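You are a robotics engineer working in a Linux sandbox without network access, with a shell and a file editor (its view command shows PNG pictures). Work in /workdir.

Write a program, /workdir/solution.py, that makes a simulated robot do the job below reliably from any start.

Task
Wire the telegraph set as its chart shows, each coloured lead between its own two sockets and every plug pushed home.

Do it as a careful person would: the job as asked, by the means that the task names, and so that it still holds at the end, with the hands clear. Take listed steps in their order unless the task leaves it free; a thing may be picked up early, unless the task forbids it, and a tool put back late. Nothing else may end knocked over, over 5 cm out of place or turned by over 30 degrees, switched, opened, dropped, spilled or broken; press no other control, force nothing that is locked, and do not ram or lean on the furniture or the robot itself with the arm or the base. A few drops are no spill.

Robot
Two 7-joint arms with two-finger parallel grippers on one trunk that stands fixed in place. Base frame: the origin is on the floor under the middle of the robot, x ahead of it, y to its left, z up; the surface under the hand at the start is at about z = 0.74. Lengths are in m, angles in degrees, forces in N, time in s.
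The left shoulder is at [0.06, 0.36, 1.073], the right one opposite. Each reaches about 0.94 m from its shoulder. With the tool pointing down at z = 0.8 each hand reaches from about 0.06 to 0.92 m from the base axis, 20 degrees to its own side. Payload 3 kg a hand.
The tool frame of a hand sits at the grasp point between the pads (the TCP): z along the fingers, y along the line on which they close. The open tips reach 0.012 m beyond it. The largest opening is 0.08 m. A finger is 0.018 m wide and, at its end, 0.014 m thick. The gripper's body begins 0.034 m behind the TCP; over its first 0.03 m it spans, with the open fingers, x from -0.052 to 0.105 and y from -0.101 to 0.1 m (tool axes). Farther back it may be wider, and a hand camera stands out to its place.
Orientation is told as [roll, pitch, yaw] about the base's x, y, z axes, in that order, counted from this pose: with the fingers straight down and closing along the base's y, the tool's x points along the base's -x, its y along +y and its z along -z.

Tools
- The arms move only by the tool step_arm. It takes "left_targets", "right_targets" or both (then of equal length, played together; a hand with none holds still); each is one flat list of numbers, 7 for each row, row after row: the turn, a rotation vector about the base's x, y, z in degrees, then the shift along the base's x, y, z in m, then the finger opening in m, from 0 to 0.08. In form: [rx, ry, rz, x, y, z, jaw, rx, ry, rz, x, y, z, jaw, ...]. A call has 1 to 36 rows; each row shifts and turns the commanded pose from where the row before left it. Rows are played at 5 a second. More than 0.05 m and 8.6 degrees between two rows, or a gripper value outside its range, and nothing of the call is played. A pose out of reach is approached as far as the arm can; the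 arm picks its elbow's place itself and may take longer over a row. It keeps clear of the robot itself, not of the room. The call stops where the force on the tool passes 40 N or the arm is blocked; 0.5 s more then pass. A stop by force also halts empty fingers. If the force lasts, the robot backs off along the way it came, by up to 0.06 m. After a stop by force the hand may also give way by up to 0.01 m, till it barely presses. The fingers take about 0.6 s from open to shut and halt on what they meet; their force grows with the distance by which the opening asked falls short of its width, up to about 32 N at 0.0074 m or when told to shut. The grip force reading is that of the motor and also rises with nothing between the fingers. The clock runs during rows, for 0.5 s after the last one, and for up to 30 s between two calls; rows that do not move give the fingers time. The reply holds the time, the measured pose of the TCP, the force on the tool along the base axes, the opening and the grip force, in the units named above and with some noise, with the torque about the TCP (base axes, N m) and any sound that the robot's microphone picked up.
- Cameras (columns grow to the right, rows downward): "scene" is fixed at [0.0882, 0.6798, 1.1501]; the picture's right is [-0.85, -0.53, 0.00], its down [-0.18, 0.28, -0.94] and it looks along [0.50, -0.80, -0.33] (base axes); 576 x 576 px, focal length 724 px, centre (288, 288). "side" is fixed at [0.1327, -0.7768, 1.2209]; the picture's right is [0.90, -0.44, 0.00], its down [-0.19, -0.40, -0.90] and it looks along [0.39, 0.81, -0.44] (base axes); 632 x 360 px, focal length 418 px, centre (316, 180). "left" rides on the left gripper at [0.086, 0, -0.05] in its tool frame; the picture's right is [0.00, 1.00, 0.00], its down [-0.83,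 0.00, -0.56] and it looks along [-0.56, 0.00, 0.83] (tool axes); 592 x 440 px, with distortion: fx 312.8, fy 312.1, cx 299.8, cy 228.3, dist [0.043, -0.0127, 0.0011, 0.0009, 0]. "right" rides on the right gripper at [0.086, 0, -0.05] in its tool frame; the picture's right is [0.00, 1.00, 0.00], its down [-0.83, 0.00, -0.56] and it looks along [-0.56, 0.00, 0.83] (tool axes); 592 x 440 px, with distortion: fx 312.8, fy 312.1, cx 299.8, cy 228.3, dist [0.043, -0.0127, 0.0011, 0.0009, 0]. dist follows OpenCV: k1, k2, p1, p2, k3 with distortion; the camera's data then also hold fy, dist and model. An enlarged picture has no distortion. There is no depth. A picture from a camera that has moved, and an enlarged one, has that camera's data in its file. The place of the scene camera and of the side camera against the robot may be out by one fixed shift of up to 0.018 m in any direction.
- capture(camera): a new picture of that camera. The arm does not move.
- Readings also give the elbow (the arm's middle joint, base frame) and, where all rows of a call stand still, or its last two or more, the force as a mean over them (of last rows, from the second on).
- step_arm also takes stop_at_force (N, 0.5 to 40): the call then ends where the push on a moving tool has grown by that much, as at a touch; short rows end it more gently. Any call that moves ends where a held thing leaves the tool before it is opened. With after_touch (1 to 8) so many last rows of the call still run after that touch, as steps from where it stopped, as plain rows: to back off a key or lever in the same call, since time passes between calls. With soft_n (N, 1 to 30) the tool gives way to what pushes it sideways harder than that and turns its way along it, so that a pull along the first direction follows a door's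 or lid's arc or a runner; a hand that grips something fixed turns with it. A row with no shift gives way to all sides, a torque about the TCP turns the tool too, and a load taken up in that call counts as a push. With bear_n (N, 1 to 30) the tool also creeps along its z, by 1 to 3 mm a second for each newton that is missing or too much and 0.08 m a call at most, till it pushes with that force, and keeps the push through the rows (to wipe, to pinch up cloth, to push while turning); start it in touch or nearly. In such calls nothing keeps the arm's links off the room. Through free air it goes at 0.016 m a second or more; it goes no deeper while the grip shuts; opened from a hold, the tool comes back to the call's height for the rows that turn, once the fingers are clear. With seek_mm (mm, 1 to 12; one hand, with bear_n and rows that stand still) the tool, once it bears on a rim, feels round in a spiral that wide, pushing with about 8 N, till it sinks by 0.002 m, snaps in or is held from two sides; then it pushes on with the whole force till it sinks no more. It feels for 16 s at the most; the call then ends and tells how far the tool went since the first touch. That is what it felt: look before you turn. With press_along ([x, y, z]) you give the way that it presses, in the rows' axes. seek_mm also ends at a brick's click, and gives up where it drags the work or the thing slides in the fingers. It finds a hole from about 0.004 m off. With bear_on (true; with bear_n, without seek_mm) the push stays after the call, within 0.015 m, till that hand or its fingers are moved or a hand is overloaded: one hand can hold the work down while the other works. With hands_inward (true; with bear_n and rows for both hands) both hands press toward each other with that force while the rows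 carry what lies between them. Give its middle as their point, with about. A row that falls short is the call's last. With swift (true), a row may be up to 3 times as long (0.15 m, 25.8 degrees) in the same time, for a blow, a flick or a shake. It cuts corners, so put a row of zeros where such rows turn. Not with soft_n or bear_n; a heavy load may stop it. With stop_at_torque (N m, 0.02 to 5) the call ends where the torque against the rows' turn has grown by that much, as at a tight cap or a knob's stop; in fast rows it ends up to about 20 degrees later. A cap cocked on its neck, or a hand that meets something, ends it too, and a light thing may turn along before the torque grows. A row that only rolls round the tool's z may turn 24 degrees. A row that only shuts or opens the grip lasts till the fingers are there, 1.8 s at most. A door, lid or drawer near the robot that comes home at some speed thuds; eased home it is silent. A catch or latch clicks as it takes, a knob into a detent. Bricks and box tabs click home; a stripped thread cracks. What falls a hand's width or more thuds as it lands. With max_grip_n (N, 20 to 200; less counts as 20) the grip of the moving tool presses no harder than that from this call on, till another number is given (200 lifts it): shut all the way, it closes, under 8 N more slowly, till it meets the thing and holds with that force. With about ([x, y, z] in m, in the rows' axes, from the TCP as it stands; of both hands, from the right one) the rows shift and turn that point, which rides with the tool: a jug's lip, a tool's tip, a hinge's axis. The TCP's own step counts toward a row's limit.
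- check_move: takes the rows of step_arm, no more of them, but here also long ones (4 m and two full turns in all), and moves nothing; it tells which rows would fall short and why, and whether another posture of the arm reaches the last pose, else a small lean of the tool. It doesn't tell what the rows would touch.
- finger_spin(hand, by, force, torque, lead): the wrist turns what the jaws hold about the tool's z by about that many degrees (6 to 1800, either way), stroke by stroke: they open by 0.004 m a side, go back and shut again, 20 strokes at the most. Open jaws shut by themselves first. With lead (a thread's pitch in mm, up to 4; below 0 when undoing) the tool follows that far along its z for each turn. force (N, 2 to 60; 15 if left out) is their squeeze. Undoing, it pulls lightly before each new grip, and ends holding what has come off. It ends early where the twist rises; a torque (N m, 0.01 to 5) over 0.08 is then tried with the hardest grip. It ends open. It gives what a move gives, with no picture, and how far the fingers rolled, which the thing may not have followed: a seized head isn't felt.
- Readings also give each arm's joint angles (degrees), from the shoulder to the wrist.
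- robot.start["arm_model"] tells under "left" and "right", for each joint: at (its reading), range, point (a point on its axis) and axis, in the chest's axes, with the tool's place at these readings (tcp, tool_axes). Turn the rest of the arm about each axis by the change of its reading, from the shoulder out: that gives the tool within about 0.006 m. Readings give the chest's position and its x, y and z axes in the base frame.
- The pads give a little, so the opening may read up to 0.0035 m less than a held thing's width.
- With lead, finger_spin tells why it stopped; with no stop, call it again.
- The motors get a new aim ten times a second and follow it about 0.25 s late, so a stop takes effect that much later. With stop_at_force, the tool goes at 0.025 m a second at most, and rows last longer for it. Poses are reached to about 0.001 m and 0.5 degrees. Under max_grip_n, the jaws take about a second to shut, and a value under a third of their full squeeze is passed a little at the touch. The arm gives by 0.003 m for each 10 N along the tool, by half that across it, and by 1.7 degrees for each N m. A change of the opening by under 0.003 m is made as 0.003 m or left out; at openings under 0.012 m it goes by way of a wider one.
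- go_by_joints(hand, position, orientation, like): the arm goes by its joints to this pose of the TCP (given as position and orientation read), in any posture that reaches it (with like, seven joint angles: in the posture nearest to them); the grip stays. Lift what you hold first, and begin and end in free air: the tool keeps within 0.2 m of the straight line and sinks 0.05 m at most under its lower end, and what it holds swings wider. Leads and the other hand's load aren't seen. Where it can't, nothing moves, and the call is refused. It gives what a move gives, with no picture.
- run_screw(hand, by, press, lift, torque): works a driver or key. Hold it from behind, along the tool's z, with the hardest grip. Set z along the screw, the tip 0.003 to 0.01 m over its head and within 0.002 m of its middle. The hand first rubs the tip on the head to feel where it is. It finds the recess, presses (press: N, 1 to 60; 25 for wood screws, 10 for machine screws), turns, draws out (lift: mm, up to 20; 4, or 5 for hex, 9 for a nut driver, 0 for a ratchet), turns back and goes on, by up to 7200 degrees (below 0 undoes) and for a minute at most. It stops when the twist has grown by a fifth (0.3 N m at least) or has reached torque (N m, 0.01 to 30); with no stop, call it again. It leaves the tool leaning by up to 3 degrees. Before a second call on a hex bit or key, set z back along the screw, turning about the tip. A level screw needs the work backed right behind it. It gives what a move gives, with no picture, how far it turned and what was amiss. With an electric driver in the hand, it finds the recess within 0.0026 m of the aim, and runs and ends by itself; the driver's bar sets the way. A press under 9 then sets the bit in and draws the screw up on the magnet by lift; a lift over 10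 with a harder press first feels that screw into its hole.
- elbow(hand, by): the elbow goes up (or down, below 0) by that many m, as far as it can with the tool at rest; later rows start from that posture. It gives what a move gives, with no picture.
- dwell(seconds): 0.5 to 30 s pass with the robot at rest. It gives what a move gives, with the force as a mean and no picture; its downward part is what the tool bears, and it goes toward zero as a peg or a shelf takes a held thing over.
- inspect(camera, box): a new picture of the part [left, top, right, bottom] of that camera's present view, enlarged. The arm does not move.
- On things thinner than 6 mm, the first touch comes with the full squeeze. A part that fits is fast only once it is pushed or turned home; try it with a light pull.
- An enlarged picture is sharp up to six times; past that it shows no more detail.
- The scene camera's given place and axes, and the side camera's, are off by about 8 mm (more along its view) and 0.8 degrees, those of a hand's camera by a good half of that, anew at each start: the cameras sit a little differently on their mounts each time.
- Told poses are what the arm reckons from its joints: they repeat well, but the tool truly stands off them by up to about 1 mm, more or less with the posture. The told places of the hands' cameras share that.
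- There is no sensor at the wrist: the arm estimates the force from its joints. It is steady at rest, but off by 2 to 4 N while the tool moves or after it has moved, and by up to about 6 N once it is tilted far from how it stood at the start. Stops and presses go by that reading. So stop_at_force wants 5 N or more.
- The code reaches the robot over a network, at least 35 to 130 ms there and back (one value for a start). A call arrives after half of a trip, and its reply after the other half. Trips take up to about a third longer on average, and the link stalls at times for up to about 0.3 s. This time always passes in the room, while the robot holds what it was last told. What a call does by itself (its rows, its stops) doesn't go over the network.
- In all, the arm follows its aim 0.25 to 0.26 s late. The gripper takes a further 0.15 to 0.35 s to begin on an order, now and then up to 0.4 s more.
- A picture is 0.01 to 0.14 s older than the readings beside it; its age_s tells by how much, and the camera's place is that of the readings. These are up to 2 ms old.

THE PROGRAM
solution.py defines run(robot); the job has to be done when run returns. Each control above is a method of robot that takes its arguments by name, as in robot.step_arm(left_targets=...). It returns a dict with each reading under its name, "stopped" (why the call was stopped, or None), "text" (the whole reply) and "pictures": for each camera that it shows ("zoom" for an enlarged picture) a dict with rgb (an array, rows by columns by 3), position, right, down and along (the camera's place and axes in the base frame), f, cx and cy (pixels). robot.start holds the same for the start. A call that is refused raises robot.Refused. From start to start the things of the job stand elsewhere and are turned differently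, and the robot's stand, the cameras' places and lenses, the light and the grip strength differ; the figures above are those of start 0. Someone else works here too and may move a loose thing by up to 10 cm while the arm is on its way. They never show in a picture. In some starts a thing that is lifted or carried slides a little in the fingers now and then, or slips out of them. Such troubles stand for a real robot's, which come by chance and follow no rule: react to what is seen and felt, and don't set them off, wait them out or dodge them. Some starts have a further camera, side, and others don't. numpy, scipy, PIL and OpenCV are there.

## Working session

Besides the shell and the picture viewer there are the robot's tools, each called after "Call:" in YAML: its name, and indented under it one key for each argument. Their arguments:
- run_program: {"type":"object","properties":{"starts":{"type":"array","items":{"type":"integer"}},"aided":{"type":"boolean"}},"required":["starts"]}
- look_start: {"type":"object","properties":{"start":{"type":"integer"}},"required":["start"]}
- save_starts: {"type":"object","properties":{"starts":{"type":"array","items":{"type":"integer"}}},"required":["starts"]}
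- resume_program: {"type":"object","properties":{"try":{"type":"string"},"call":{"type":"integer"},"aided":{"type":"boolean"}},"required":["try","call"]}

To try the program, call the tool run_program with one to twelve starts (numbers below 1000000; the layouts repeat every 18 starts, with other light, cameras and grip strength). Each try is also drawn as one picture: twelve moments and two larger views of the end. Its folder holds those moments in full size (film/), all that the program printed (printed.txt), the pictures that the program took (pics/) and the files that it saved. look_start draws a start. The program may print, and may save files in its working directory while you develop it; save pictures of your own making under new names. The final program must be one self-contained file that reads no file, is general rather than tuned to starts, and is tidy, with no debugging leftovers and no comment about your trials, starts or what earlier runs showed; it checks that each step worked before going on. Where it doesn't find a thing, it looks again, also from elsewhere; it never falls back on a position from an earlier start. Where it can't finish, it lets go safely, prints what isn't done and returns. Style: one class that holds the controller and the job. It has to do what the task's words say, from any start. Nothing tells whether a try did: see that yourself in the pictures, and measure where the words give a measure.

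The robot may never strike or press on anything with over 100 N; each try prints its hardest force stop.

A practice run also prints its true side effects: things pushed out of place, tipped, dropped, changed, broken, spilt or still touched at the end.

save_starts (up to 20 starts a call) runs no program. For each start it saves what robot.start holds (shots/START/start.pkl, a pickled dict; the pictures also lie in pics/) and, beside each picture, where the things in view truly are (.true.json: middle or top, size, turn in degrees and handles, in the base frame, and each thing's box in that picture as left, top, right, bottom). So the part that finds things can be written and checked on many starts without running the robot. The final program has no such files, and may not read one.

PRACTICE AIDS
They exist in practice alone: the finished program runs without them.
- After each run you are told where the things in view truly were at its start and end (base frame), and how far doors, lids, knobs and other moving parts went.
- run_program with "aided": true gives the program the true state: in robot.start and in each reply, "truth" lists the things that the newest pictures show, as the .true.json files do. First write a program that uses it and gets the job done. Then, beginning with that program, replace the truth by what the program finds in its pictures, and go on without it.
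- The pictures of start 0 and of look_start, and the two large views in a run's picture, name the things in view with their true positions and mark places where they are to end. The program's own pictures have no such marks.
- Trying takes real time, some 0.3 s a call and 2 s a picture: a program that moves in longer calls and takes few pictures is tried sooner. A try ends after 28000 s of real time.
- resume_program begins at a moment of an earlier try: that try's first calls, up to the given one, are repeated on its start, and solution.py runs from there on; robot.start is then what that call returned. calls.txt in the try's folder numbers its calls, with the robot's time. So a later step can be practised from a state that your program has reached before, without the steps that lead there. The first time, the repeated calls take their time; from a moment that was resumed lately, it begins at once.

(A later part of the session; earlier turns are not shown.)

```bash
cd /workdir && sed -n 1,400p src/c_class.py
```

```text
class Wiring:
    """The controller and the job.  A step that does not work out raises RuntimeError."""

    def __init__(self, robot):
        self.robot = robot
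        self.readings = robot.start
        self.opening = dict.fromkeys(SIDE, OPENING)
        self.pictures = robot.start["pictures"]
        self.shoulder, self.camera, self.mount, self.table_chroma = {}, {}, {}, {}
        for hand in SIDE:
            picture, turn = self.pictures[hand], self.turn(hand).as_matrix()
            self.camera[hand] = (picture["position"] - self.pose(hand).place) @ turn, camera_axes(picture) @ turn
            self.shoulder[hand] = np.add(robot.start["chest position"], robot.start["arm_model"][hand]["point"][0])
            self.mount[hand] = np.zeros(6)
        self.table_z = 0.74
        self.table = None       # the latest map of the table
        self.set_pose = None
        self.wanted = None      # the colour that each socket is to get
        self.plugged = set()    # sockets that have their plug
        self.holding = {}       # hand: colour of the lead in it
        self.failed_grips = []
        self.rearranged = [0] * len(COLOURS)

    # ------------------------------------------------------------------------------ moving

    def turn(self, hand):
        return Rotation.from_euler("xyz", self.readings[hand + "_orientation"], degrees=True)

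    def pose(self, hand):
        _, pitch, yaw = self.readings[hand + "_orientation"]
        return Pose(np.array(self.readings[hand + "_position"]), self.wrist_yaw(hand, yaw), -pitch)

    @staticmethod
    def wrist_yaw(hand, yaw):
        """The yaw as this wrist turns to it: farther inward than outward."""
        return wrap(yaw + 10 * SIDE[hand]) - 10 * SIDE[hand]

    def rest(self, hand):
        return Pose(np.array([0.42, 0.40 * SIDE[hand], self.table_z + 0.26]), 0.0, 0.0)

    def at_height(self, pose, height):
        return shifted(pose, UP * (self.table_z + height - pose.place[2]))

    def at_set(self, ahead, left, up):
        return set_points(self.set_pose, [ahead, left, up])

    def rows(self, paths, step, angle):
        """Rows that take the hands through their poses together."""
        rows = {hand: [] for hand in paths}
        poses = {hand: self.pose(hand) for hand in paths}
        turns = {hand: self.turn(hand) for hand in paths}
        for goals in zip(*paths.values()):
            changes = {hand: [b - a for a, b in zip(poses[hand], goal)] for hand, goal in zip(paths, goals)}
            count = int(max(max(np.linalg.norm(way) / step, np.hypot(yaw, tilt) / angle)
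                            for way, yaw, tilt in changes.values())) + 1
            for hand, _ in product(paths, range(count)):
                poses[hand] = Pose(*(now + change / count for now, change in zip(poses[hand], changes[hand])))
                twist = (turn_of(poses[hand]) * turns[hand].inv()).as_rotvec(degrees=True)
                turns[hand] = turn_of(poses[hand])
                rows[hand].append([*twist, *(changes[hand][0] / count), self.opening[hand]])
        return rows

    @staticmethod
    def targets(rows, first=0):
        return {hand + "_targets": np.ravel(part[first:first + 36]).tolist() for hand, part in rows.items()}

    def move(self, paths, step=0.04, guard=None):
        """Takes the hands through their poses.  With guard, a push of that size ends the move: then False."""
        rows = self.rows(paths, step, 7.5)
        options = {"stop_at_force": guard} if guard else {}
        for first in range(0, len(next(iter(rows.values()))), 36):
            self.readings = self.robot.step_arm(**self.targets(rows, first), **options)
            if self.readings["stopped"] and guard:
                return False
            if self.readings["stopped"]:
                raise RuntimeError("the arm was stopped on its way")
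        for hand, path in paths.items():
            pose = self.pose(hand)
            if np.linalg.norm(pose.place - path[-1].place) > 0.012 or abs(pose.yaw - path[-1].yaw) > 5:
                raise RuntimeError(f"the {hand} arm fell short")
        return True

    def stay(self, hand, **options):
        self.readings = self.robot.step_arm(**self.targets({hand: [[0.0] * 6 + [self.opening[hand]]] * 2}), **options)

    def set_fingers(self, hand, opening):
        self.opening[hand] = opening
        self.stay(hand)

    def can_move(self, paths):
        return "fall short" not in self.robot.check_move(**self.targets(self.rows(paths, 1.0, 45.0)))["text"]

    def within_reach(self, hand, pose):
        """A quick and rough test of the arm's length and its wrist's range."""
        arm = (pose.place - 0.04 * heading(pose.yaw) - self.shoulder[hand])[:2]
        return 0.28 < np.linalg.norm(arm) < 0.81 and -200 < SIDE[hand] * (pose.yaw - yaw_of(arm)) < 150

    def rise(self, hands):
        """Draws the hands up along their fingers, out of whatever they are next to."""
        paths = {}
        for hand in hands:
            pose = self.pose(hand)
            missing = max(0.0, self.table_z + SAFE_HEIGHT - pose.place[2])
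            first = shifted(pose, turn_of(pose).apply(UP) * min(missing, 0.05))
            paths[hand] = [first, shifted(first, UP * max(0.0, missing - 0.05))]
        self.move(paths)

    def touch_down(self, hand, pose, lift=0.001, least=0.0):
        """Lowers the hand at pose till it touches, and eases off by lift, with the tips at least so high.

        Tells whether the touch came at the table or on a cable that lies flat.
        """
        self.move({hand: [self.at_height(pose, 0.06)]})
        if self.move({hand: [self.at_height(pose, TIP_DROP + 0.007)]}, step=0.004, guard=8):
            self.move({hand: [self.at_height(pose, TIP_DROP - 0.007)]}, step=0.001, guard=6)
        touch = self.pose(hand).place[2] - self.table_z - TIP_DROP
        self.move({hand: [self.at_height(pose, TIP_DROP + max(touch + lift, least))]})
        return touch < 0.0065

    # ------------------------------------------------------------------------------ looking

    def aimed(self, hand, target, distance, yaw, elevation):
        """The pose in which the hand's camera looks at target, so steeply and from so far."""
        centre, axes = self.camera[hand]
        pose = Pose(target, yaw, np.degrees(np.arcsin(-axes[2, 2])) - elevation)
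        return shifted(pose, -turn_of(pose).apply(centre + distance * axes[2]))

    def look(self, hand, box=None):
        """A view from the hand's camera, or an enlarged one of a box in its picture."""
        if box is None:
            picture = self.robot.capture(camera=hand)["pictures"][hand]
        else:
            picture = self.robot.inspect(camera=hand, box=box)["pictures"]["zoom"]
        lens = np.array([[picture["f"], 0, picture["cx"] - 0.5],
                         [0, picture.get("fy", picture["f"]), picture["cy"] - 0.5], [0, 0, 1]])
        rgb = np.ascontiguousarray(picture["rgb"], np.uint8)
        if "dist" in picture:
            rgb = cv2.undistort(rgb, lens, np.array(picture["dist"], float))
        axes = camera_axes(picture)
        view = SimpleNamespace(hand=hand, rgb=rgb, lens=lens, told_centre=np.array(picture["position"]),
                               told_axes=axes, hand_turn=axes.T @ self.camera[hand][1])
        return remounted(view, self.mount[hand])

    def look_closely(self, hand, target, half_width):
        """An enlarged view that reaches half_width to either side of target."""
        picture = self.pictures[hand]
        centre, axes = self.camera[hand]
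        seen = axes @ (self.turn(hand).inv().apply(target - self.pose(hand).place) - centre - self.mount[hand][:3])
        size = np.array(picture["rgb"].shape[1::-1])
        half = np.minimum(picture["f"] * half_width / seen[2] * np.array([1.0, 0.75]), size / 2)
        middle = np.clip(picture["f"] * seen[:2] / seen[2] + [picture["cx"], picture["cy"]], half, size - half)
        return self.look(hand, [int(edge) for edge in (*(middle - half), *(middle + half))])

    # ------------------------------------------------------------------------------ the set and its chart

    def free_sockets(self):
        return [socket for socket in range(8) if socket not in self.plugged]

    def sockets_for(self, colour):
        return [socket for socket in self.free_sockets() if self.wanted[socket] == colour]

    def fit_set(self, views, reach, leeway, calibrate=False):
        """Fits the set's pose to the rings in the views, and with calibrate the cameras' mounts too.

        Gives the pose and, for each view, the sockets whose rings agree with it.
        """
        views = [remounted(view, self.mount[view.hand]) for view in views]
        rings = [find_rings(view, self.set_pose, self.free_sockets(), reach) for view in views]
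        start = np.concatenate([self.set_pose, *self.mount.values(), np.zeros(3 * len(views))])
        mount_leeway = np.repeat([0.02, 0.03], 3) * (1.0 if calibrate else 1e-4)
        scale = np.concatenate([leeway, mount_leeway, mount_leeway, np.full(3 * len(views), 0.0004)])

        def misses(x):
            values = start + x * scale
            mounts, places = dict(zip(SIDE, values[5:17].reshape(2, 6))), socket_places(values[:5])
            return [project(remounted(view, mounts[view.hand]), places[list(seen)] + jitter)
                    - np.reshape(list(seen.values()), (-1, 2))
                    for view, seen, jitter in zip(views, rings, values[17:].reshape(-1, 3))]

        def residuals(x):
            errors = np.concatenate(misses(x)).ravel() / 0.25
            return np.append(errors / (1 + errors ** 2 / 9) ** 0.25, x)

        x = least_squares(residuals, np.zeros(len(start))).x
        if calibrate:
            self.mount = dict(zip(SIDE, (start + x * scale)[5:17].reshape(2, 6)))
        agreeing = [[socket for socket, miss in zip(seen, errors) if np.linalg.norm(miss) < 1.5]
                    for seen, errors in zip(rings, misses(x))]
        return (start + x * scale)[:5], agreeing

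    def search_for_set(self):
        """Finds the set roughly, wherever it stands."""
        socket_z = self.table_z + SOCKET_HEIGHT
        for hand, y, distance in (("left", 0.0, 0.48), ("right", -0.15, 0.48), ("left", 0.2, 0.48), ("right", 0.0, 0.55)):
            pose = self.aimed(hand, np.array([0.67, y, socket_z]), distance, 0.0, 42.0)
            self.move({hand: [pose], OTHER[hand]: [self.rest(OTHER[hand])]})
            match, self.set_pose = search_set(self.look(hand), socket_z)
            if match > 0.55:
                return
        self.set_pose = None
        raise RuntimeError("the telegraph set is not to be seen")

    def view_set(self, distance=0.32, yaw=0.0, elevation=45.0):
        """Both hands look at their half of the set's front."""
        self.move({hand: [self.aimed(hand, self.at_set(0, 0.16 * side, 0), distance, self.set_pose[3] + yaw, elevation)]
                   for hand, side in SIDE.items()})
        return [self.look(hand) for hand in SIDE]

    def calibrate(self):
        """Finds the cameras' mounts, the set's pose and the table's height and colour from views all round."""
        self.search_for_set()
        views = self.view_set()
        for view in views:
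            patch = rectify(view, view.rgb, self.at_set(-0.14, 0.16 * SIDE[view.hand] - 0.12, -SOCKET_HEIGHT),
                            0.002 * heading(self.set_pose[3] + 90), 0.002 * heading(self.set_pose[3]), (120, 60))
            self.table_chroma[view.hand] = np.median(chroma_of(patch).reshape(-1, 2), axis=0)
        for stance in ((0.25, 35.0, 42.0), (0.24, 0.0, 65.0), (0.25, -35.0, 42.0), (0.23, 0.0, 32.0)):
            views += self.view_set(*stance)
        for reach in (0.024, 0.024, 0.006):
            self.set_pose, rings = self.fit_set(views, reach, [0.03, 0.03, 0.01, 3.0, 0.5], calibrate=True)
        if min(sum(map(len, rings[0::2])), sum(map(len, rings[1::2]))) < 12:
            self.set_pose = None
            raise RuntimeError("too few sockets show to calibrate the cameras")
        self.table_z = socket_places(self.set_pose)[:, 2].min() - SOCKET_HEIGHT

    def check_set(self):
        """Measures the set's pose anew, searching for the set first if it is no longer where it was."""
        for reach, leeway in ((0.008, [0.005, 0.005, 0.002, 1.0, 0.3]), (0.022, [0.015, 0.015, 0.001, 1.0, 0.1])):
            set_pose, rings = self.fit_set(self.view_set(), reach, leeway)
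            if len(set().union(*rings)) > 0.6 * len(self.free_sockets()):
                self.set_pose = set_pose
                return
            before = self.set_pose
            self.search_for_set()
            if np.linalg.norm(self.set_pose[:3] - before[:3]) < 0.012 and abs(self.set_pose[3] - before[3]) < 2.5:
                self.set_pose = before
                return

    def find_chart(self):
        """Reads the chart behind the set, from other places too if the first view does not do."""
        near = "left" if self.set_pose[1] > 0 else "right"
        for hand, aside, distance, half_width in ((near, 0.0, 0.5, 0.27), (OTHER[near], 0.1, 0.45, 0.25), (near, 0.15, 0.45, 0.27),
                                                  (OTHER[near], 0.3, 0.5, 0.3), (near, 0.35, 0.5, 0.3), (near, 0.0, 0.4, 0.4)):
            target = self.at_set(0.26, aside * SIDE[hand], 0.15)
            paths = {hand: [self.aimed(hand, target, distance, -8.0 * SIDE[hand], 24.0)], OTHER[hand]: [self.rest(OTHER[hand])]}
            if self.can_move(paths):
                self.move(paths)
                self.wanted = read_chart(self.look_closely(hand, target, half_width), self.table_chroma[hand])
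                if self.wanted:
                    return
        raise RuntimeError("the chart cannot be read")

    # ------------------------------------------------------------------------------ the table

    def plug_corners(self, socket):
        return set_points(self.set_pose, grid([0, -BARREL - SLEEVE], SOCKET_Y[socket] + np.array([-0.01, 0.01]), [-0.01, 0.01]))

    def map_table(self, views, corner, size, hide_set=True):
        """A map of the level plane through corner, each cell taken from the nearest camera that sees it."""
        shape = tuple(int(length / CELL) for length in size)
        layers, nearest = np.zeros(shape + (8,), np.float32), np.full(shape, np.inf)
        for view in views:
            tool = view.told_centre - view.hand_turn @ self.camera[view.hand][0]
            tips, roots = self.opening[view.hand] / 2 + np.array([0.016, 0.034])
            fingers = np.vstack([grid([-0.011, 0.011], [-tips, tips], [-0.014]), grid([-0.014, 0.014], [-roots, roots], [0.03])])
            hidden = silhouette(view, tool + fingers @ view.hand_turn.T)
            boxes = grid([-0.002, SET_DEPTH], [-SET_HALF_WIDTH - 0.003, SET_HALF_WIDTH + 0.003], [-SOCKET_HEIGHT, 0.031])
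            on_set = silhouette(view, set_points(self.set_pose, np.vstack([boxes, grid([0.03, 0.1], [-0.25, 0.25], [0.115])])))
            on_plugged = sum((silhouette(view, self.plug_corners(socket)) for socket in self.plugged), 0 * hidden)
            images = (*np.moveaxis(colour_scores(view.rgb, self.table_chroma[view.hand]), -1, 0),
                      view.rgb.max(-1) / np.median(view.rgb.max(-1)), on_set * hide_set, on_plugged, 1 - hidden)
            seen = np.dstack([rectify(view, image.astype(np.float32), corner, [0, CELL, 0], [CELL, 0, 0], shape[::-1])
                              for image in images])
            distance = np.where(seen[..., 7] > 0.99, np.abs(corner[1] + CELL * np.arange(shape[1]) - view.centre[1]), np.inf)
            layers[distance < nearest] = seen[distance < nearest]
            nearest = np.minimum(distance, nearest)
        is_open = np.isfinite(nearest) & (layers[..., 5] < 0.5)
        scores = layers[..., :4] * is_open[..., None]
        labels = colour_labels(scores)
        bulky = [cv2.morphologyEx((labels == colour).astype(np.uint8), cv2.MORPH_OPEN, disc(9)) for colour in range(4)]
        return SimpleNamespace(corner=corner, open=is_open, scores=scores, labels=labels, bulky=np.any(bulky, axis=0),
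                               light=layers[..., 4], on_plugged=layers[..., 6] > 0.5)

    def survey(self, shift=(0.0, 0.0, 0.0)):
        """Maps the table from above and gives the unfinished leads that show."""
        middle = np.array([self.set_pose[0] - 0.09, self.set_pose[1] / 2, self.table_z]) + shift
        self.opening = dict.fromkeys(SIDE, 0.002)
        self.move({hand: [self.aimed(hand, middle + [0, 0.21 * side, 0], 0.39, 0.0, 74.0)] for hand, side in SIDE.items()})
        corner = np.array([self.set_pose[0] - 0.38, -0.62, self.table_z + BARREL_RADIUS])
        table = self.table = self.map_table([self.look(hand) for hand in SIDE], corner, (0.56, 1.24))
        self.opening = dict.fromkeys(SIDE, OPENING)
        self.move({hand: [self.rest(hand)] for hand in SIDE})
        plugs = {colour: find_plugs(table, colour)[:len(self.sockets_for(colour))] for colour in range(len(COLOURS))}
        self.map_obstacles(sum(plugs.values(), []))
        return [self.describe_lead(colour, found) for colour, found in plugs.items()
                if found or len(self.sockets_for(colour)) == 1]

    def map_obstacles(self, plugs):
        """Adds the table's front edge to the map, and the room left by the set and by the other things."""
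        table = self.table
        greyness, seen = table.scores[:220, 220:-220, 3], table.open[:220, 220:-220]
        drops = np.median((greyness[:-8] - greyness[8:]) * (seen[:-8] & seen[8:]), axis=1)
        first_row = drops.argmax() + 4 if drops.max() > 0.04 else seen.any(1).argmax()
        table.edge = table.corner[0] + CELL * first_row

        pieces = cv2.connectedComponents(cv2.dilate((table.labels >= 0).astype(np.uint8), disc(7)))[1]
        on_leads = np.isin(pieces, [pieces[cells_of(table, plug.place)][0] for plug in plugs] + list(np.unique(pieces[table.on_plugged])))
        odd = ((table.scores.max(-1) > 0.32) | (table.light < 0.25)) & table.open & ~(on_leads & (pieces > 0))
        odd[:first_row + 5] = False
        things = cv2.morphologyEx(odd.astype(np.uint8), cv2.MORPH_OPEN, disc(9)) > 0

        places = place_of(table, np.moveaxis(np.indices(odd.shape), 0, -1)) - self.set_pose[:3]
        ahead, left = places @ heading(self.set_pose[3]), places @ heading(self.set_pose[3] + 90)
        table.set_room = distance_to((ahead > 0) & (np.abs(left) < SET_HALF_WIDTH))
        table.room = np.minimum(table.set_room, distance_to(things & (table.set_room > 0.02)))
        table.plug_room = distance_to((ahead > -BARREL - SLEEVE) & np.any(
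            [np.abs(left - SOCKET_Y[socket]) < BARREL_RADIUS for socket in self.plugged] + [ahead > 0.1], axis=0))

    def describe_lead(self, colour, plugs):
        """A lead's course and its loose ends: each with its plug, if that shows, and the hands meant to take it."""
        table = self.table
        sockets = self.sockets_for(colour)
        plugs = sorted(plugs, key=lambda plug: -plug.place[1])
        anchor = None
        if len(sockets) == 1:
            socket = next(socket for socket in self.plugged if self.wanted[socket] == colour)
            anchor = self.at_set(-BARREL - SLEEVE, SOCKET_Y[socket], 0)
        known = [anchor] * (anchor is not None) + [plug.place for plug in plugs]
        path = trace_cable(table, colour, *known)
        plugs += [None] * (len(sockets) - len(plugs))
        ends = [SimpleNamespace(plug=plug, path=course) for plug, course in zip(plugs[::-1], (path[::-1], path))]
        ends.sort(key=lambda end: -end.path[0, 1])
        for end, hand in zip(ends, SIDE):
            end.hands = [hand] if anchor is None else self.hands_for(sockets[0])
            end.grip = end.plug and self.best_grip(self.plug_grips(colour, end.plug, end.hands))
        over = table.labels[cells_of(table, path)]
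        dense = table.labels[cells_of(table, (path[1:] + path[:-1]) / 2)]
        covered = {other for other in {*over, *dense} - {-1, colour} if len(self.sockets_for(other)) == 2}
        trapped = (table.set_room[cells_of(table, path[12 * (anchor is not None):])] < 0.002).sum() > 1
        return SimpleNamespace(colour=colour, ends=ends, anchor=anchor, covered=covered, trapped=trapped)

    # ------------------------------------------------------------------------------ planning grips

    def hands_for(self, socket):
        """The hands that reach a socket, the nearer one first."""
        pose = Pose(self.at_set(-0.018, SOCKET_Y[socket], 0), self.set_pose[3], TILT)
        hands = sorted(SIDE, key=lambda hand: -SIDE[hand] * pose.place[1])
        return [hand for hand in hands if self.within_reach(hand, pose)] or hands[:1]

    def has_room(self, pose):
        table = self.table
        return (table.room[cells_of(table, spread(pose.place, pose.yaw, BODY))].min() > 0.006
                and table.plug_room[cells_of(table, spread(pose.place, pose.yaw, np.vstack([FINGERS, CAMERA])))].min() > 0.005
                and pose.place[0] > table.edge + 0.004)

    def clutter(self, table, colour, pose):
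        """0 where the fingers come down on bare table, over 1 beside a loose cable, infinite where they cannot."""
        cells = cells_of(table, spread(pose.place, pose.yaw, FINGERS))
        labels = table.labels[cells]
        foreign = (labels >= 0) & (labels != colour)
        wired = any(len(self.sockets_for(other)) < 2 for other in set(labels[foreign]))
        if wired or table.bulky[cells][foreign].any() or (foreign & (np.abs(FINGERS[:, 1]) < 0.005)).sum() > 3:
            return np.inf
        return foreign.any() + foreign.mean()

    def grips(self, colour, place, yaws, hands):
        """Possible grips at a place; yaws gives each yaw its cost."""
        for hand, (yaw, cost) in product(hands, yaws):
            pose = Pose(place, self.wrist_yaw(hand, yaw), TILT)
            if self.within_reach(hand, pose) and self.has_room(pose):
                failures = sum(np.linalg.norm((place - failed)[:2]) < 0.012 for failed in self.failed_grips)
                cost += self.clutter(self.table, colour, pose) + failures - 0.2 * SIDE[hand] * place[1]
                if np.isfinite(cost) and failures < 2:
                    yield Grip(cost, hand, pose)

    def plug_grips(self, colour, plug, hands):
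        """Grips along a plug or a little aslant, which the closing fingers set right."""
        yaws = [(plug.yaw + slant, abs(slant) / 60) for slant in (0, -9, 9, -18, 18)]
        return self.grips(colour, plug.place - GRIP_BEHIND * heading(plug.yaw), yaws, hands)

    def cable_grips(self, colour, path):
        """Grips on bare stretches of a cable, the cheaper the nearer they are to the start of its path."""
        for index in range(8, len(path) - 8, 2):
            along = yaw_of(path[index - 2] - path[index + 2])
            yaws = [(along + slant + back, index / 20 + abs(slant) / 100 + back / 900)
                    for slant, back in product((0, -20, 20, -40, 40), (0, 180))]
            if self.table.labels[cells_of(self.table, path[index])][0] == colour:
                yield from (grip for grip in self.grips(colour, path[index], yaws, SIDE)
                            if self.clutter(self.table, colour, grip.pose) == 0)

    def best_grip(self, grips):
        """The cheapest of these grips that the arm really gets to."""
        for grip in sorted(grips, key=lambda grip: grip.cost)[:12]:
            if self.can_move({grip.hand: [self.at_height(grip.pose, SAFE_HEIGHT), self.at_height(grip.pose, TIP_DROP)]}):
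                return grip
        return None

    def spot_cost(self, colour, place, yaw, hands):
```

```bash
cd /workdir && sed -n 400,790p src/c_class.py
```

```text
    def spot_cost(self, colour, place, yaw, hands):
        """How hard a plug would be to grip if it came to lie about there."""
        if place[0] < self.table.edge + 0.04:
            return 20.0
        return np.mean([min((grip.cost for grip in self.grips(colour, near, [(yaw, 0.0)], hands)), default=6.0)
                        for near in spread(place, yaw, np.array([[0, 0], [0.015, 0], [-0.015, 0], [0, 0.012], [0, -0.012]]))])

    def best_drop(self, hand, options):
        """Of (cost, pose) pairs, the cheapest pose at which the hand can come down."""
        for _, pose in sorted(options, key=lambda option: option[0])[:15]:
            if self.can_move({hand: [self.at_height(pose, 0.06), self.at_height(pose, TIP_DROP)]}):
                return pose
        raise RuntimeError("there is no place to lay the lead down")

    # ------------------------------------------------------------------------------ handling leads

    def close_on(self, hand, colour, pose, widths, least=0.0):
        """Comes down at pose and grips, with the tips at least so high; the fingers have to stop within widths."""
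        if self.touch_down(hand, pose, 0.0005 if least else 0.001, least):
            self.set_fingers(hand, 0.0)
            if widths[0] < self.readings[hand + "_opening"] < widths[1]:
                self.holding[hand] = colour
                return
            self.set_fingers(hand, OPENING)
        self.failed_grips.append(pose.place)
        self.rise([hand])
        raise RuntimeError(f"the grip on the {COLOURS[colour]} lead failed")

    def pick_plug(self, colour, grip):
        """Looks at the plug once more from just above it, and takes it."""
        hand = grip.hand
        self.move({hand: [self.at_height(grip.pose, SAFE_HEIGHT)]})
        view = self.look_closely(hand, grip.pose.place, 0.075)
        close = self.map_table([view], grip.pose.place - [0.07, 0.07, 0], (0.14, 0.14))
        plug = fit_plug(close, colour, grip.pose.place + GRIP_BEHIND * heading(grip.pose.yaw))
        slant = wrap(grip.pose.yaw - plug.yaw)
        pose = Pose(plug.place - GRIP_BEHIND * heading(plug.yaw), grip.pose.yaw - slant + np.clip(slant, -18, 18), TILT)
        clutter = self.clutter(close, colour, pose)
        if plug.match < 0.6 or abs(slant) > 30 or not np.isfinite(clutter):
            self.failed_grips.append(grip.pose.place)
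            raise RuntimeError(f"the {COLOURS[colour]} plug does not lie as it seemed to")
        self.close_on(hand, colour, pose, (0.0112, 0.0145), CABLE_TOP if clutter else 0.0)

    def pick_cable(self, colour, grip):
        self.move({grip.hand: [self.at_height(grip.pose, SAFE_HEIGHT)]})
        self.close_on(grip.hand, colour, grip.pose, (0.0008, 0.0075))

    def lay_down(self, hand, pose):
        self.touch_down(hand, pose)
        self.release(hand)

    def release(self, hand):
        self.set_fingers(hand, OPENING)
        self.holding.pop(hand, None)
        self.rise([hand])

    def put_plug_down(self, hand):
        """Lays a held plug where it can be gripped again, with its cable neither taut nor bunched."""
        colour, other = self.holding[hand], OTHER[hand]
        sockets = self.sockets_for(colour)
        hands, centre, radii = [hand], self.pose(hand).place, (0.0, 0.04, 0.08, 0.12)
        if len(sockets) == 1:
            socket = next(socket for socket in self.plugged if self.wanted[socket] == colour)
            hands, centre, radii = self.hands_for(sockets[0]), self.at_set(-0.08, SOCKET_Y[socket], 0), (0.22, 0.26, 0.3, 0.33)
        elif other in self.holding:
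            centre, radii = self.pose(other).place, (0.32, 0.36)
        options = []
        for radius, way in product(radii, range(0, 360, 10)):
            yaw = way if min(radii) > 0 else 75.0 * SIDE[hand]
            pose = self.at_height(Pose(centre + radius * heading(way), self.wrist_yaw(hand, yaw), TILT), 0.06)
            if self.within_reach(hand, pose) and self.has_room(pose):
                travel = np.linalg.norm(pose.place - self.pose(hand).place) + abs(pose.yaw - self.pose(hand).yaw) / 400
                options.append((self.spot_cost(colour, pose.place, yaw, hands) + travel, pose))
        self.rise([hand])
        pose = self.best_drop(hand, options)
        if not self.move({hand: [self.at_height(pose, SAFE_HEIGHT - 0.02), pose]}, guard=15):
            raise RuntimeError(f"the {COLOURS[colour]} lead is caught")
        self.lay_down(hand, pose)

    def pull_free(self, lead):
        """Peels a cable out from under the set by pulling the plug next to that place away from the set."""
        ends = [end for end in lead.ends if end.grip]
        if not ends:
            return self.free_end(lead, lead.ends[0])
        end = min(ends, key=lambda end: np.argmax(self.table.set_room[cells_of(self.table, end.path)] < 0.002))
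        hand = end.grip.hand
        self.pick_plug(lead.colour, end.grip)
        start = self.at_height(self.pose(hand), 0.045)
        caught = end.path[np.argmax(self.table.set_room[cells_of(self.table, end.path)] < 0.002)]
        slack = np.linalg.norm((start.place - caught)[:2])
        aside = np.clip((caught - self.set_pose[:3]) @ heading(self.set_pose[3] + 90), -0.22, 0.22)
        goal = self.at_height(start._replace(place=self.at_set(-min(slack + 0.16, 0.3), aside, 0)), 0.09)
        past = start._replace(place=start.place + heading(self.set_pose[3]) * min(0.0, -0.12 - (start.place - self.set_pose[:3]) @ heading(self.set_pose[3])))
        self.move({hand: [start, self.at_height(past._replace(place=(2 * past.place + goal.place) / 3), 0.06), goal]}, guard=24)
        self.move({hand: [shifted(self.pose(hand), 0.06 * heading(self.set_pose[3]))]}, guard=15)
        self.put_plug_down(hand)

    def rake(self, lead, end):
        """Draws a cable away from the set with the fingertips, next to a plug that the hand has no room at."""
        inward, left = heading(self.set_pose[3]), heading(self.set_pose[3] + 90)
        depth, aside = (self.set_pose[:3] - end.path) @ inward, end.path @ left
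        for index in range(8, min(len(end.path), 50)):
            nearest = depth[max(0, index - 10):index + 10][np.abs(aside - aside[index])[max(0, index - 10):index + 10] < 0.018].min()
            start = Pose(end.path[index] + inward * (depth[index] - nearest + 0.013), self.set_pose[3], 15.0)
            if nearest < 0.043 or not np.isfinite(self.clutter(self.table, lead.colour, start)):
                continue
            stroke = -inward * np.clip(0.13 - depth[index], 0.04, 0.1)
            grip = self.best_grip(Grip(-side * start.place[1], hand, start) for hand, side in SIDE.items())
            if grip:
                self.opening[grip.hand] = 0.0
                self.move({grip.hand: [self.at_height(start, SAFE_HEIGHT)]})
                if self.touch_down(grip.hand, start, 0.0005):
                    self.move({grip.hand: [shifted(self.pose(grip.hand), stroke)]}, guard=15)
                    self.move({grip.hand: [shifted(self.pose(grip.hand), 0.008 * inward + 0.03 * UP)]})
                self.rise([grip.hand])
                self.opening[grip.hand] = OPENING
                return True
        return False

    def drag(self, lead, end):
        """Takes the lead as near to an end as it can be gripped, and draws that end to a better place."""
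        far = next((other for other in lead.ends if other is not end), None)
        grip = self.best_grip(self.cable_grips(lead.colour, end.path))
        by_plug = not grip and far and far.grip
        grip = grip or by_plug
        if not grip:
            raise RuntimeError(f"the {COLOURS[lead.colour]} lead cannot be gripped anywhere")
        hand, held = grip.hand, grip.pose.place

        def trailing(tail, goal):
            """Where the end of a stretch of cable comes to lie, and how it points."""
            way, length = (tail - goal) * [1, 1, 0], np.linalg.norm((tail - held)[:2])
            return goal + way * min(1.0, length / np.linalg.norm(way)), yaw_of(way), np.linalg.norm(way) - length

        options = []
        for distance, way in product((0.05, 0.08, 0.11, 0.15, 0.2), range(0, 360, 20)):
            goal = held + distance * heading(way)
            place, yaw, pulled = trailing(end.path[0], goal)
            swing = wrap(yaw - yaw_of(end.path[0] - held))
            pose = Pose(goal, grip.pose.yaw + swing, TILT)
            if pulled < 0.02 or abs(swing) > 70 or goal[0] < self.table.edge + 0.03 or not self.has_room(pose):
                continue
            cost = self.spot_cost(lead.colour, place, yaw, end.hands) + 5 * distance + abs(swing) / 150
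            place, yaw, pulled = trailing(end.path[-1], goal)
            if far and pulled > 0.02:
                cost += 0.5 * self.spot_cost(lead.colour, place, yaw, far.hands)
            if self.within_reach(hand, pose) and (far or pulled < 0.01):
                options.append((cost, pose))
        pose = self.best_drop(hand, options)
        (self.pick_plug if by_plug else self.pick_cable)(lead.colour, grip)
        self.move({hand: [self.at_height(self.pose(hand), 0.035), self.at_height(pose, 0.035)]}, guard=18)
        self.lay_down(hand, self.pose(hand))

    def near_set(self, end):
        """Whether it is the set that keeps the hand from this end."""
        return not end.grip and self.table.set_room[cells_of(self.table, end.path[0])][0] < 0.112

    def free_end(self, lead, end):
        if not (self.near_set(end) and self.rake(lead, end)):
            self.drag(lead, end)

    # ------------------------------------------------------------------------------ plugging in

    def waiting_pose(self, hand, socket, side=0):
        """A place above the table, in front of a socket or a hand's width to one side of it."""
        pose = Pose(self.at_set(-0.15, SOCKET_Y[socket] + 0.28 * side, 0), self.set_pose[3], TILT)
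        return self.at_height(pose, SAFE_HEIGHT)

    def lift_by_both_plugs(self):
        """Lifts the lead up and back, past the ends of wired leads, which slip off it and so end up beneath it."""
        middle = (self.pose("left").place[1] + self.pose("right").place[1]) / 2
        inward = heading(self.set_pose[3])
        paths, turned = {}, {}
        for hand, side in SIDE.items():
            pose = self.pose(hand)
            back = Pose(self.at_set(-0.25, middle - self.set_pose[1] + 0.215 * side, 0.22), 80.0 * side + self.set_pose[3], TILT)
            paths[hand] = [shifted(pose, 0.05 * UP - 0.03 * inward), back]
            turned[hand] = [Pose(self.at_set(-0.2, middle - self.set_pose[1] + 0.15 * side, 0.22), self.set_pose[3], TILT)]
        if not self.move(paths, guard=20):
            raise RuntimeError("the lead is caught")
        self.move(turned, step=0.025)

    def lift_by_one_plug(self, hand, socket):
        pose, goal = self.pose(hand), self.waiting_pose(hand, socket)
        way = (goal.place - pose.place) * [1, 1, 0]
        clear = self.at_height(shifted(pose, way * min(1.0, 0.05 / np.linalg.norm(way))), SAFE_HEIGHT)
        if not self.move({hand: [shifted(pose, 0.02 * UP), clear, goal]}, guard=20):
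            raise RuntimeError("the lead is caught")

    def held_plug(self, hand):
        """Front of the held plug's barrel and its pitch, in the hand's frame."""
        if self.readings[hand + "_opening"] < 0.009:
            self.release(hand)
            raise RuntimeError("the plug has slipped out of the fingers")
        view = self.look_closely(hand, self.pose(hand).place - 0.008 * UP, 0.028)
        view.told_centre, view.told_axes = self.camera[hand]
        view.hand_turn = np.eye(3)
        front, pitch, match = fit_held_plug(remounted(view, self.mount[hand]), self.table_chroma[hand], self.holding[hand])
        if match < 0.7 or not -24 < pitch < -2 or not 0.011 < front[0] < 0.028:
            raise RuntimeError("the plug sits badly in the fingers")
        return front, pitch

    def aim_at(self, hand, socket):
        """Brings the plug before its socket and gives the socket's place as this hand's camera sees it."""
        other = OTHER[hand]
        aside = self.waiting_pose(other, socket, SIDE[other]) if other in self.holding else self.rest(other)
        to_pair = SOCKET_Y[socket ^ 1] - SOCKET_Y[socket]
        aims = [Pose(self.at_set(-0.07, SOCKET_Y[socket] + to_pair * share, 0.07), self.set_pose[3], TILT) for share in (0.5, -0.5)]
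        paths = {hand: [self.waiting_pose(hand, socket), aims[0]], other: [aside, aside]}
        if not self.can_move(paths):
            raise RuntimeError(f"the {hand} hand does not reach {SOCKET_NAMES[socket]}")
        for paths in (paths, {hand: aims[1:]}):
            self.move(paths, step=0.025)
            set_pose, (rings,) = self.fit_set([self.look(hand)], 0.007, [0.002, 0.003, 0.002, 0.3, 0.1])
            if socket in rings:
                return socket_places(set_pose)[socket]
        raise RuntimeError(f"{SOCKET_NAMES[socket]} is not to be seen")

    def push_home(self, hand, place, front):
        """Feels for the hole and pushes; tells whether the plug went home."""
        inward = heading(self.set_pose[3])

        def gap():
            return (place - self.pose(hand).place - self.turn(hand).apply(front)) @ inward

        self.stay(hand, bear_n=22, seek_mm=5, press_along=inward.tolist())
        if "snap" not in self.readings["text"] and gap() < PIN - 0.003:
            self.stay(hand, bear_n=30, seek_mm=1, press_along=inward.tolist())
        return "snap" in self.readings["text"] or gap() < 0.001

    def insert(self, hand, socket):
        inward = heading(self.set_pose[3])
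        for _ in range(3):
            place = self.aim_at(hand, socket)
            front, pitch = self.held_plug(hand)
            level = Pose(place, self.set_pose[3], np.clip(-pitch, 10.0, 18.0))
            tip = front + PIN * np.array([np.cos(np.radians(pitch)), 0, np.sin(np.radians(pitch))])
            touching = shifted(level, -turn_of(level).apply(tip))
            self.move({hand: [shifted(touching, 0.05 * UP - 0.025 * inward), shifted(touching, -0.02 * inward)]}, step=0.02)
            if self.move({hand: [shifted(touching, -0.004 * inward)]}, guard=10) and self.push_home(hand, place, front):
                self.plugged.add(socket)
                self.release(hand)
                return
            self.move({hand: [shifted(self.pose(hand), -0.04 * inward)]}, step=0.01)
            self.rise([hand])
        raise RuntimeError(f"the plug does not go into {SOCKET_NAMES[socket]}")

    def wire(self, lead):
        """Plugs in both ends of a lead, held at the same time, or else the one end that can be had."""
        sockets = self.sockets_for(lead.colour)
        grips = [end.grip for end in lead.ends if end.grip]
        if len(grips) == 2 and np.linalg.norm(grips[0].pose.place - grips[1].pose.place) > 0.36:
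            for grip in grips:
                self.pick_plug(lead.colour, grip)
            self.lift_by_both_plugs()
            jobs = sorted(zip(SIDE, sockets), key=lambda job: -SIDE[job[0]] * self.at_set(0, SOCKET_Y[job[1]], 0)[1])
        else:
            grip = min(grips, key=lambda grip: grip.cost)
            jobs = [(grip.hand, sockets[0 if grip.hand == "left" else -1])]
            self.pick_plug(lead.colour, grip)
            self.lift_by_one_plug(*jobs[0])
        for hand, socket in jobs:
            try:
                self.insert(hand, socket)
            except RuntimeError as trouble:
                print(f"{COLOURS[lead.colour]} lead: {trouble}")
                self.rise([hand])

    def check_plugs(self):
        """Looks down on the plugs; gives those that stand out, each with its place, and forgets missing ones."""
        targets = {hand: self.at_set(-0.015, 0.14 * side, 0) for hand, side in SIDE.items()}
        self.move({hand: [self.aimed(hand, target, 0.27, self.set_pose[3], 80.0)] for hand, target in targets.items()})
        proud = {}
        for hand, sockets in zip(SIDE, (range(4), range(4, 8))):
            close = self.map_table([self.look_closely(hand, targets[hand], 0.15)], targets[hand] - [0.12, 0.16, 0], (0.24, 0.32), False)
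            gaps = {}
            for socket in sockets:
                home = self.at_set(-BARREL / 2, SOCKET_Y[socket], 0)
                plug = fit_plug(close, self.wanted[socket], home - 0.004 * heading(self.set_pose[3]))
                if plug.match > 0.6 and abs(wrap(plug.yaw - self.set_pose[3])) < 15:
                    gaps[socket] = (home - plug.place) @ heading(self.set_pose[3])
                else:
                    self.plugged.discard(socket)
            usual = np.clip(np.median([0.0, *gaps.values()]), -0.0015, 0.0015)
            proud.update({socket: gap - usual for socket, gap in gaps.items() if gap - usual > 0.0016})
        return proud

    def push_again(self, socket, gap):
        hand = self.hands_for(socket)[0]
        place = self.at_set(0, SOCKET_Y[socket], 0)
        pose = Pose(self.at_set(-gap - BARREL / 2 - GRIP_BEHIND, SOCKET_Y[socket], 0.007), self.set_pose[3], TILT)
        above = shifted(pose, 0.05 * turn_of(pose).apply(UP) - 0.01 * heading(pose.yaw))
        self.move({hand: [self.at_height(above, SAFE_HEIGHT), above], OTHER[hand]: [self.rest(OTHER[hand])] * 2})
        if self.move({hand: [pose]}, guard=10):
            self.set_fingers(hand, 0.0)
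            self.push_home(hand, place, turn_of(pose).inv().apply(place - gap * heading(pose.yaw) - pose.place))
        self.release(hand)

    # ------------------------------------------------------------------------------ the job

    def exposure(self, lead, other):
        """How many of a lead's loose plugs the other lead would be likely to cover once it is wired."""
        ys = SOCKET_Y[[socket for socket in range(8) if self.wanted[socket] == other.colour]]
        depth = (CABLE - np.ptp(ys)) / 2 + 0.06
        arc = np.linspace(0, np.pi, 30)
        loop = set_points(self.set_pose, np.column_stack([-depth * np.sin(arc) ** 0.5, ys.mean() + (np.ptp(ys) / 2 + 0.015) * np.cos(arc), 0 * arc]))
        return sum(np.exp(-(np.linalg.norm((loop - end.path[0])[:, :2], axis=1).min() / 0.05) ** 2) for end in lead.ends)

    def urgency(self, lead, leads):
        """Sort key of the leads: half-wired and uppermost ones first, then those with the least in their way."""
        trouble = sum(end.grip.cost if end.grip else 3.0 for end in lead.ends) + self.rearranged[lead.colour]
        harm = sum(self.exposure(other, lead) - self.exposure(lead, other) for other in leads if other is not lead)
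        return 10 * len(lead.covered) - 4 * (lead.anchor is not None) + trouble + 1.5 * harm

    def next_lead(self):
        """Surveys the table, from other places if a plug does not show, and takes one step on the best lead."""
        for shift in ((0, 0, 0), (0.08, 0, 0.04), (-0.06, 0, 0.08)):
            leads = self.survey(shift)
            if sum(end.plug is not None for lead in leads for end in lead.ends) == len(self.free_sockets()):
                break
        if not leads:
            raise RuntimeError("the remaining leads are not to be seen")
        leads.sort(key=lambda lead, every=tuple(leads): self.urgency(lead, every))
        for lead in leads:
            cramped = [end for end in lead.ends if self.near_set(end)]
            if (lead.trapped or cramped) and self.rearranged[lead.colour] < 5:
                self.rearranged[lead.colour] += 1
                return self.pull_free(lead) if lead.trapped else self.free_end(lead, cramped[0])
        lead = leads[0]
        blocked = [end for end in lead.ends if not end.grip]
        if len(blocked) == len(lead.ends) or blocked and self.rearranged[lead.colour] < 7:
            self.rearranged[lead.colour] += 1
            return self.free_end(lead, blocked[0])
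        return self.wire(lead)

    def step(self):
        """Does the next thing that needs doing; tells whether the job is done."""
        if self.set_pose is None and not self.wanted:
            self.calibrate()
        if not self.wanted:
            self.find_chart()
        if self.free_sockets():
            self.check_set()
            self.next_lead()
            return False
        proud = self.check_plugs()
        for socket, gap in proud.items():
            self.push_again(socket, gap)
        return not proud and not self.free_sockets()

    def let_go(self):
        """Lays down what the hands still hold and lifts them clear."""
        for hand in list(self.holding):
            try:
                if self.readings[hand + "_opening"] > 0.009:
                    self.put_plug_down(hand)
            except RuntimeError as trouble:
                print(f"laying a plug down: {trouble}")
            if hand in self.holding:
                self.lay_down(hand, self.pose(hand))
        self.opening = dict.fromkeys(SIDE, OPENING)
        self.rise(SIDE)

    def run(self):
        done = False
        for _ in range(30):
            for action in (self.step, self.let_go):
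                try:
                    done = action() or done
                except (RuntimeError, self.robot.Refused) as trouble:
                    print(f"setback: {trouble}")
            if done:
                break
        self.move({hand: [self.rest(hand)] for hand in SIDE})
        if done:
            print("all four leads are wired as the chart shows, and every plug is home")
        else:
            print("not done; sockets without a plug:", [SOCKET_NAMES[socket] for socket in self.free_sockets()])


def run(robot):
    Wiring(robot).run()
```

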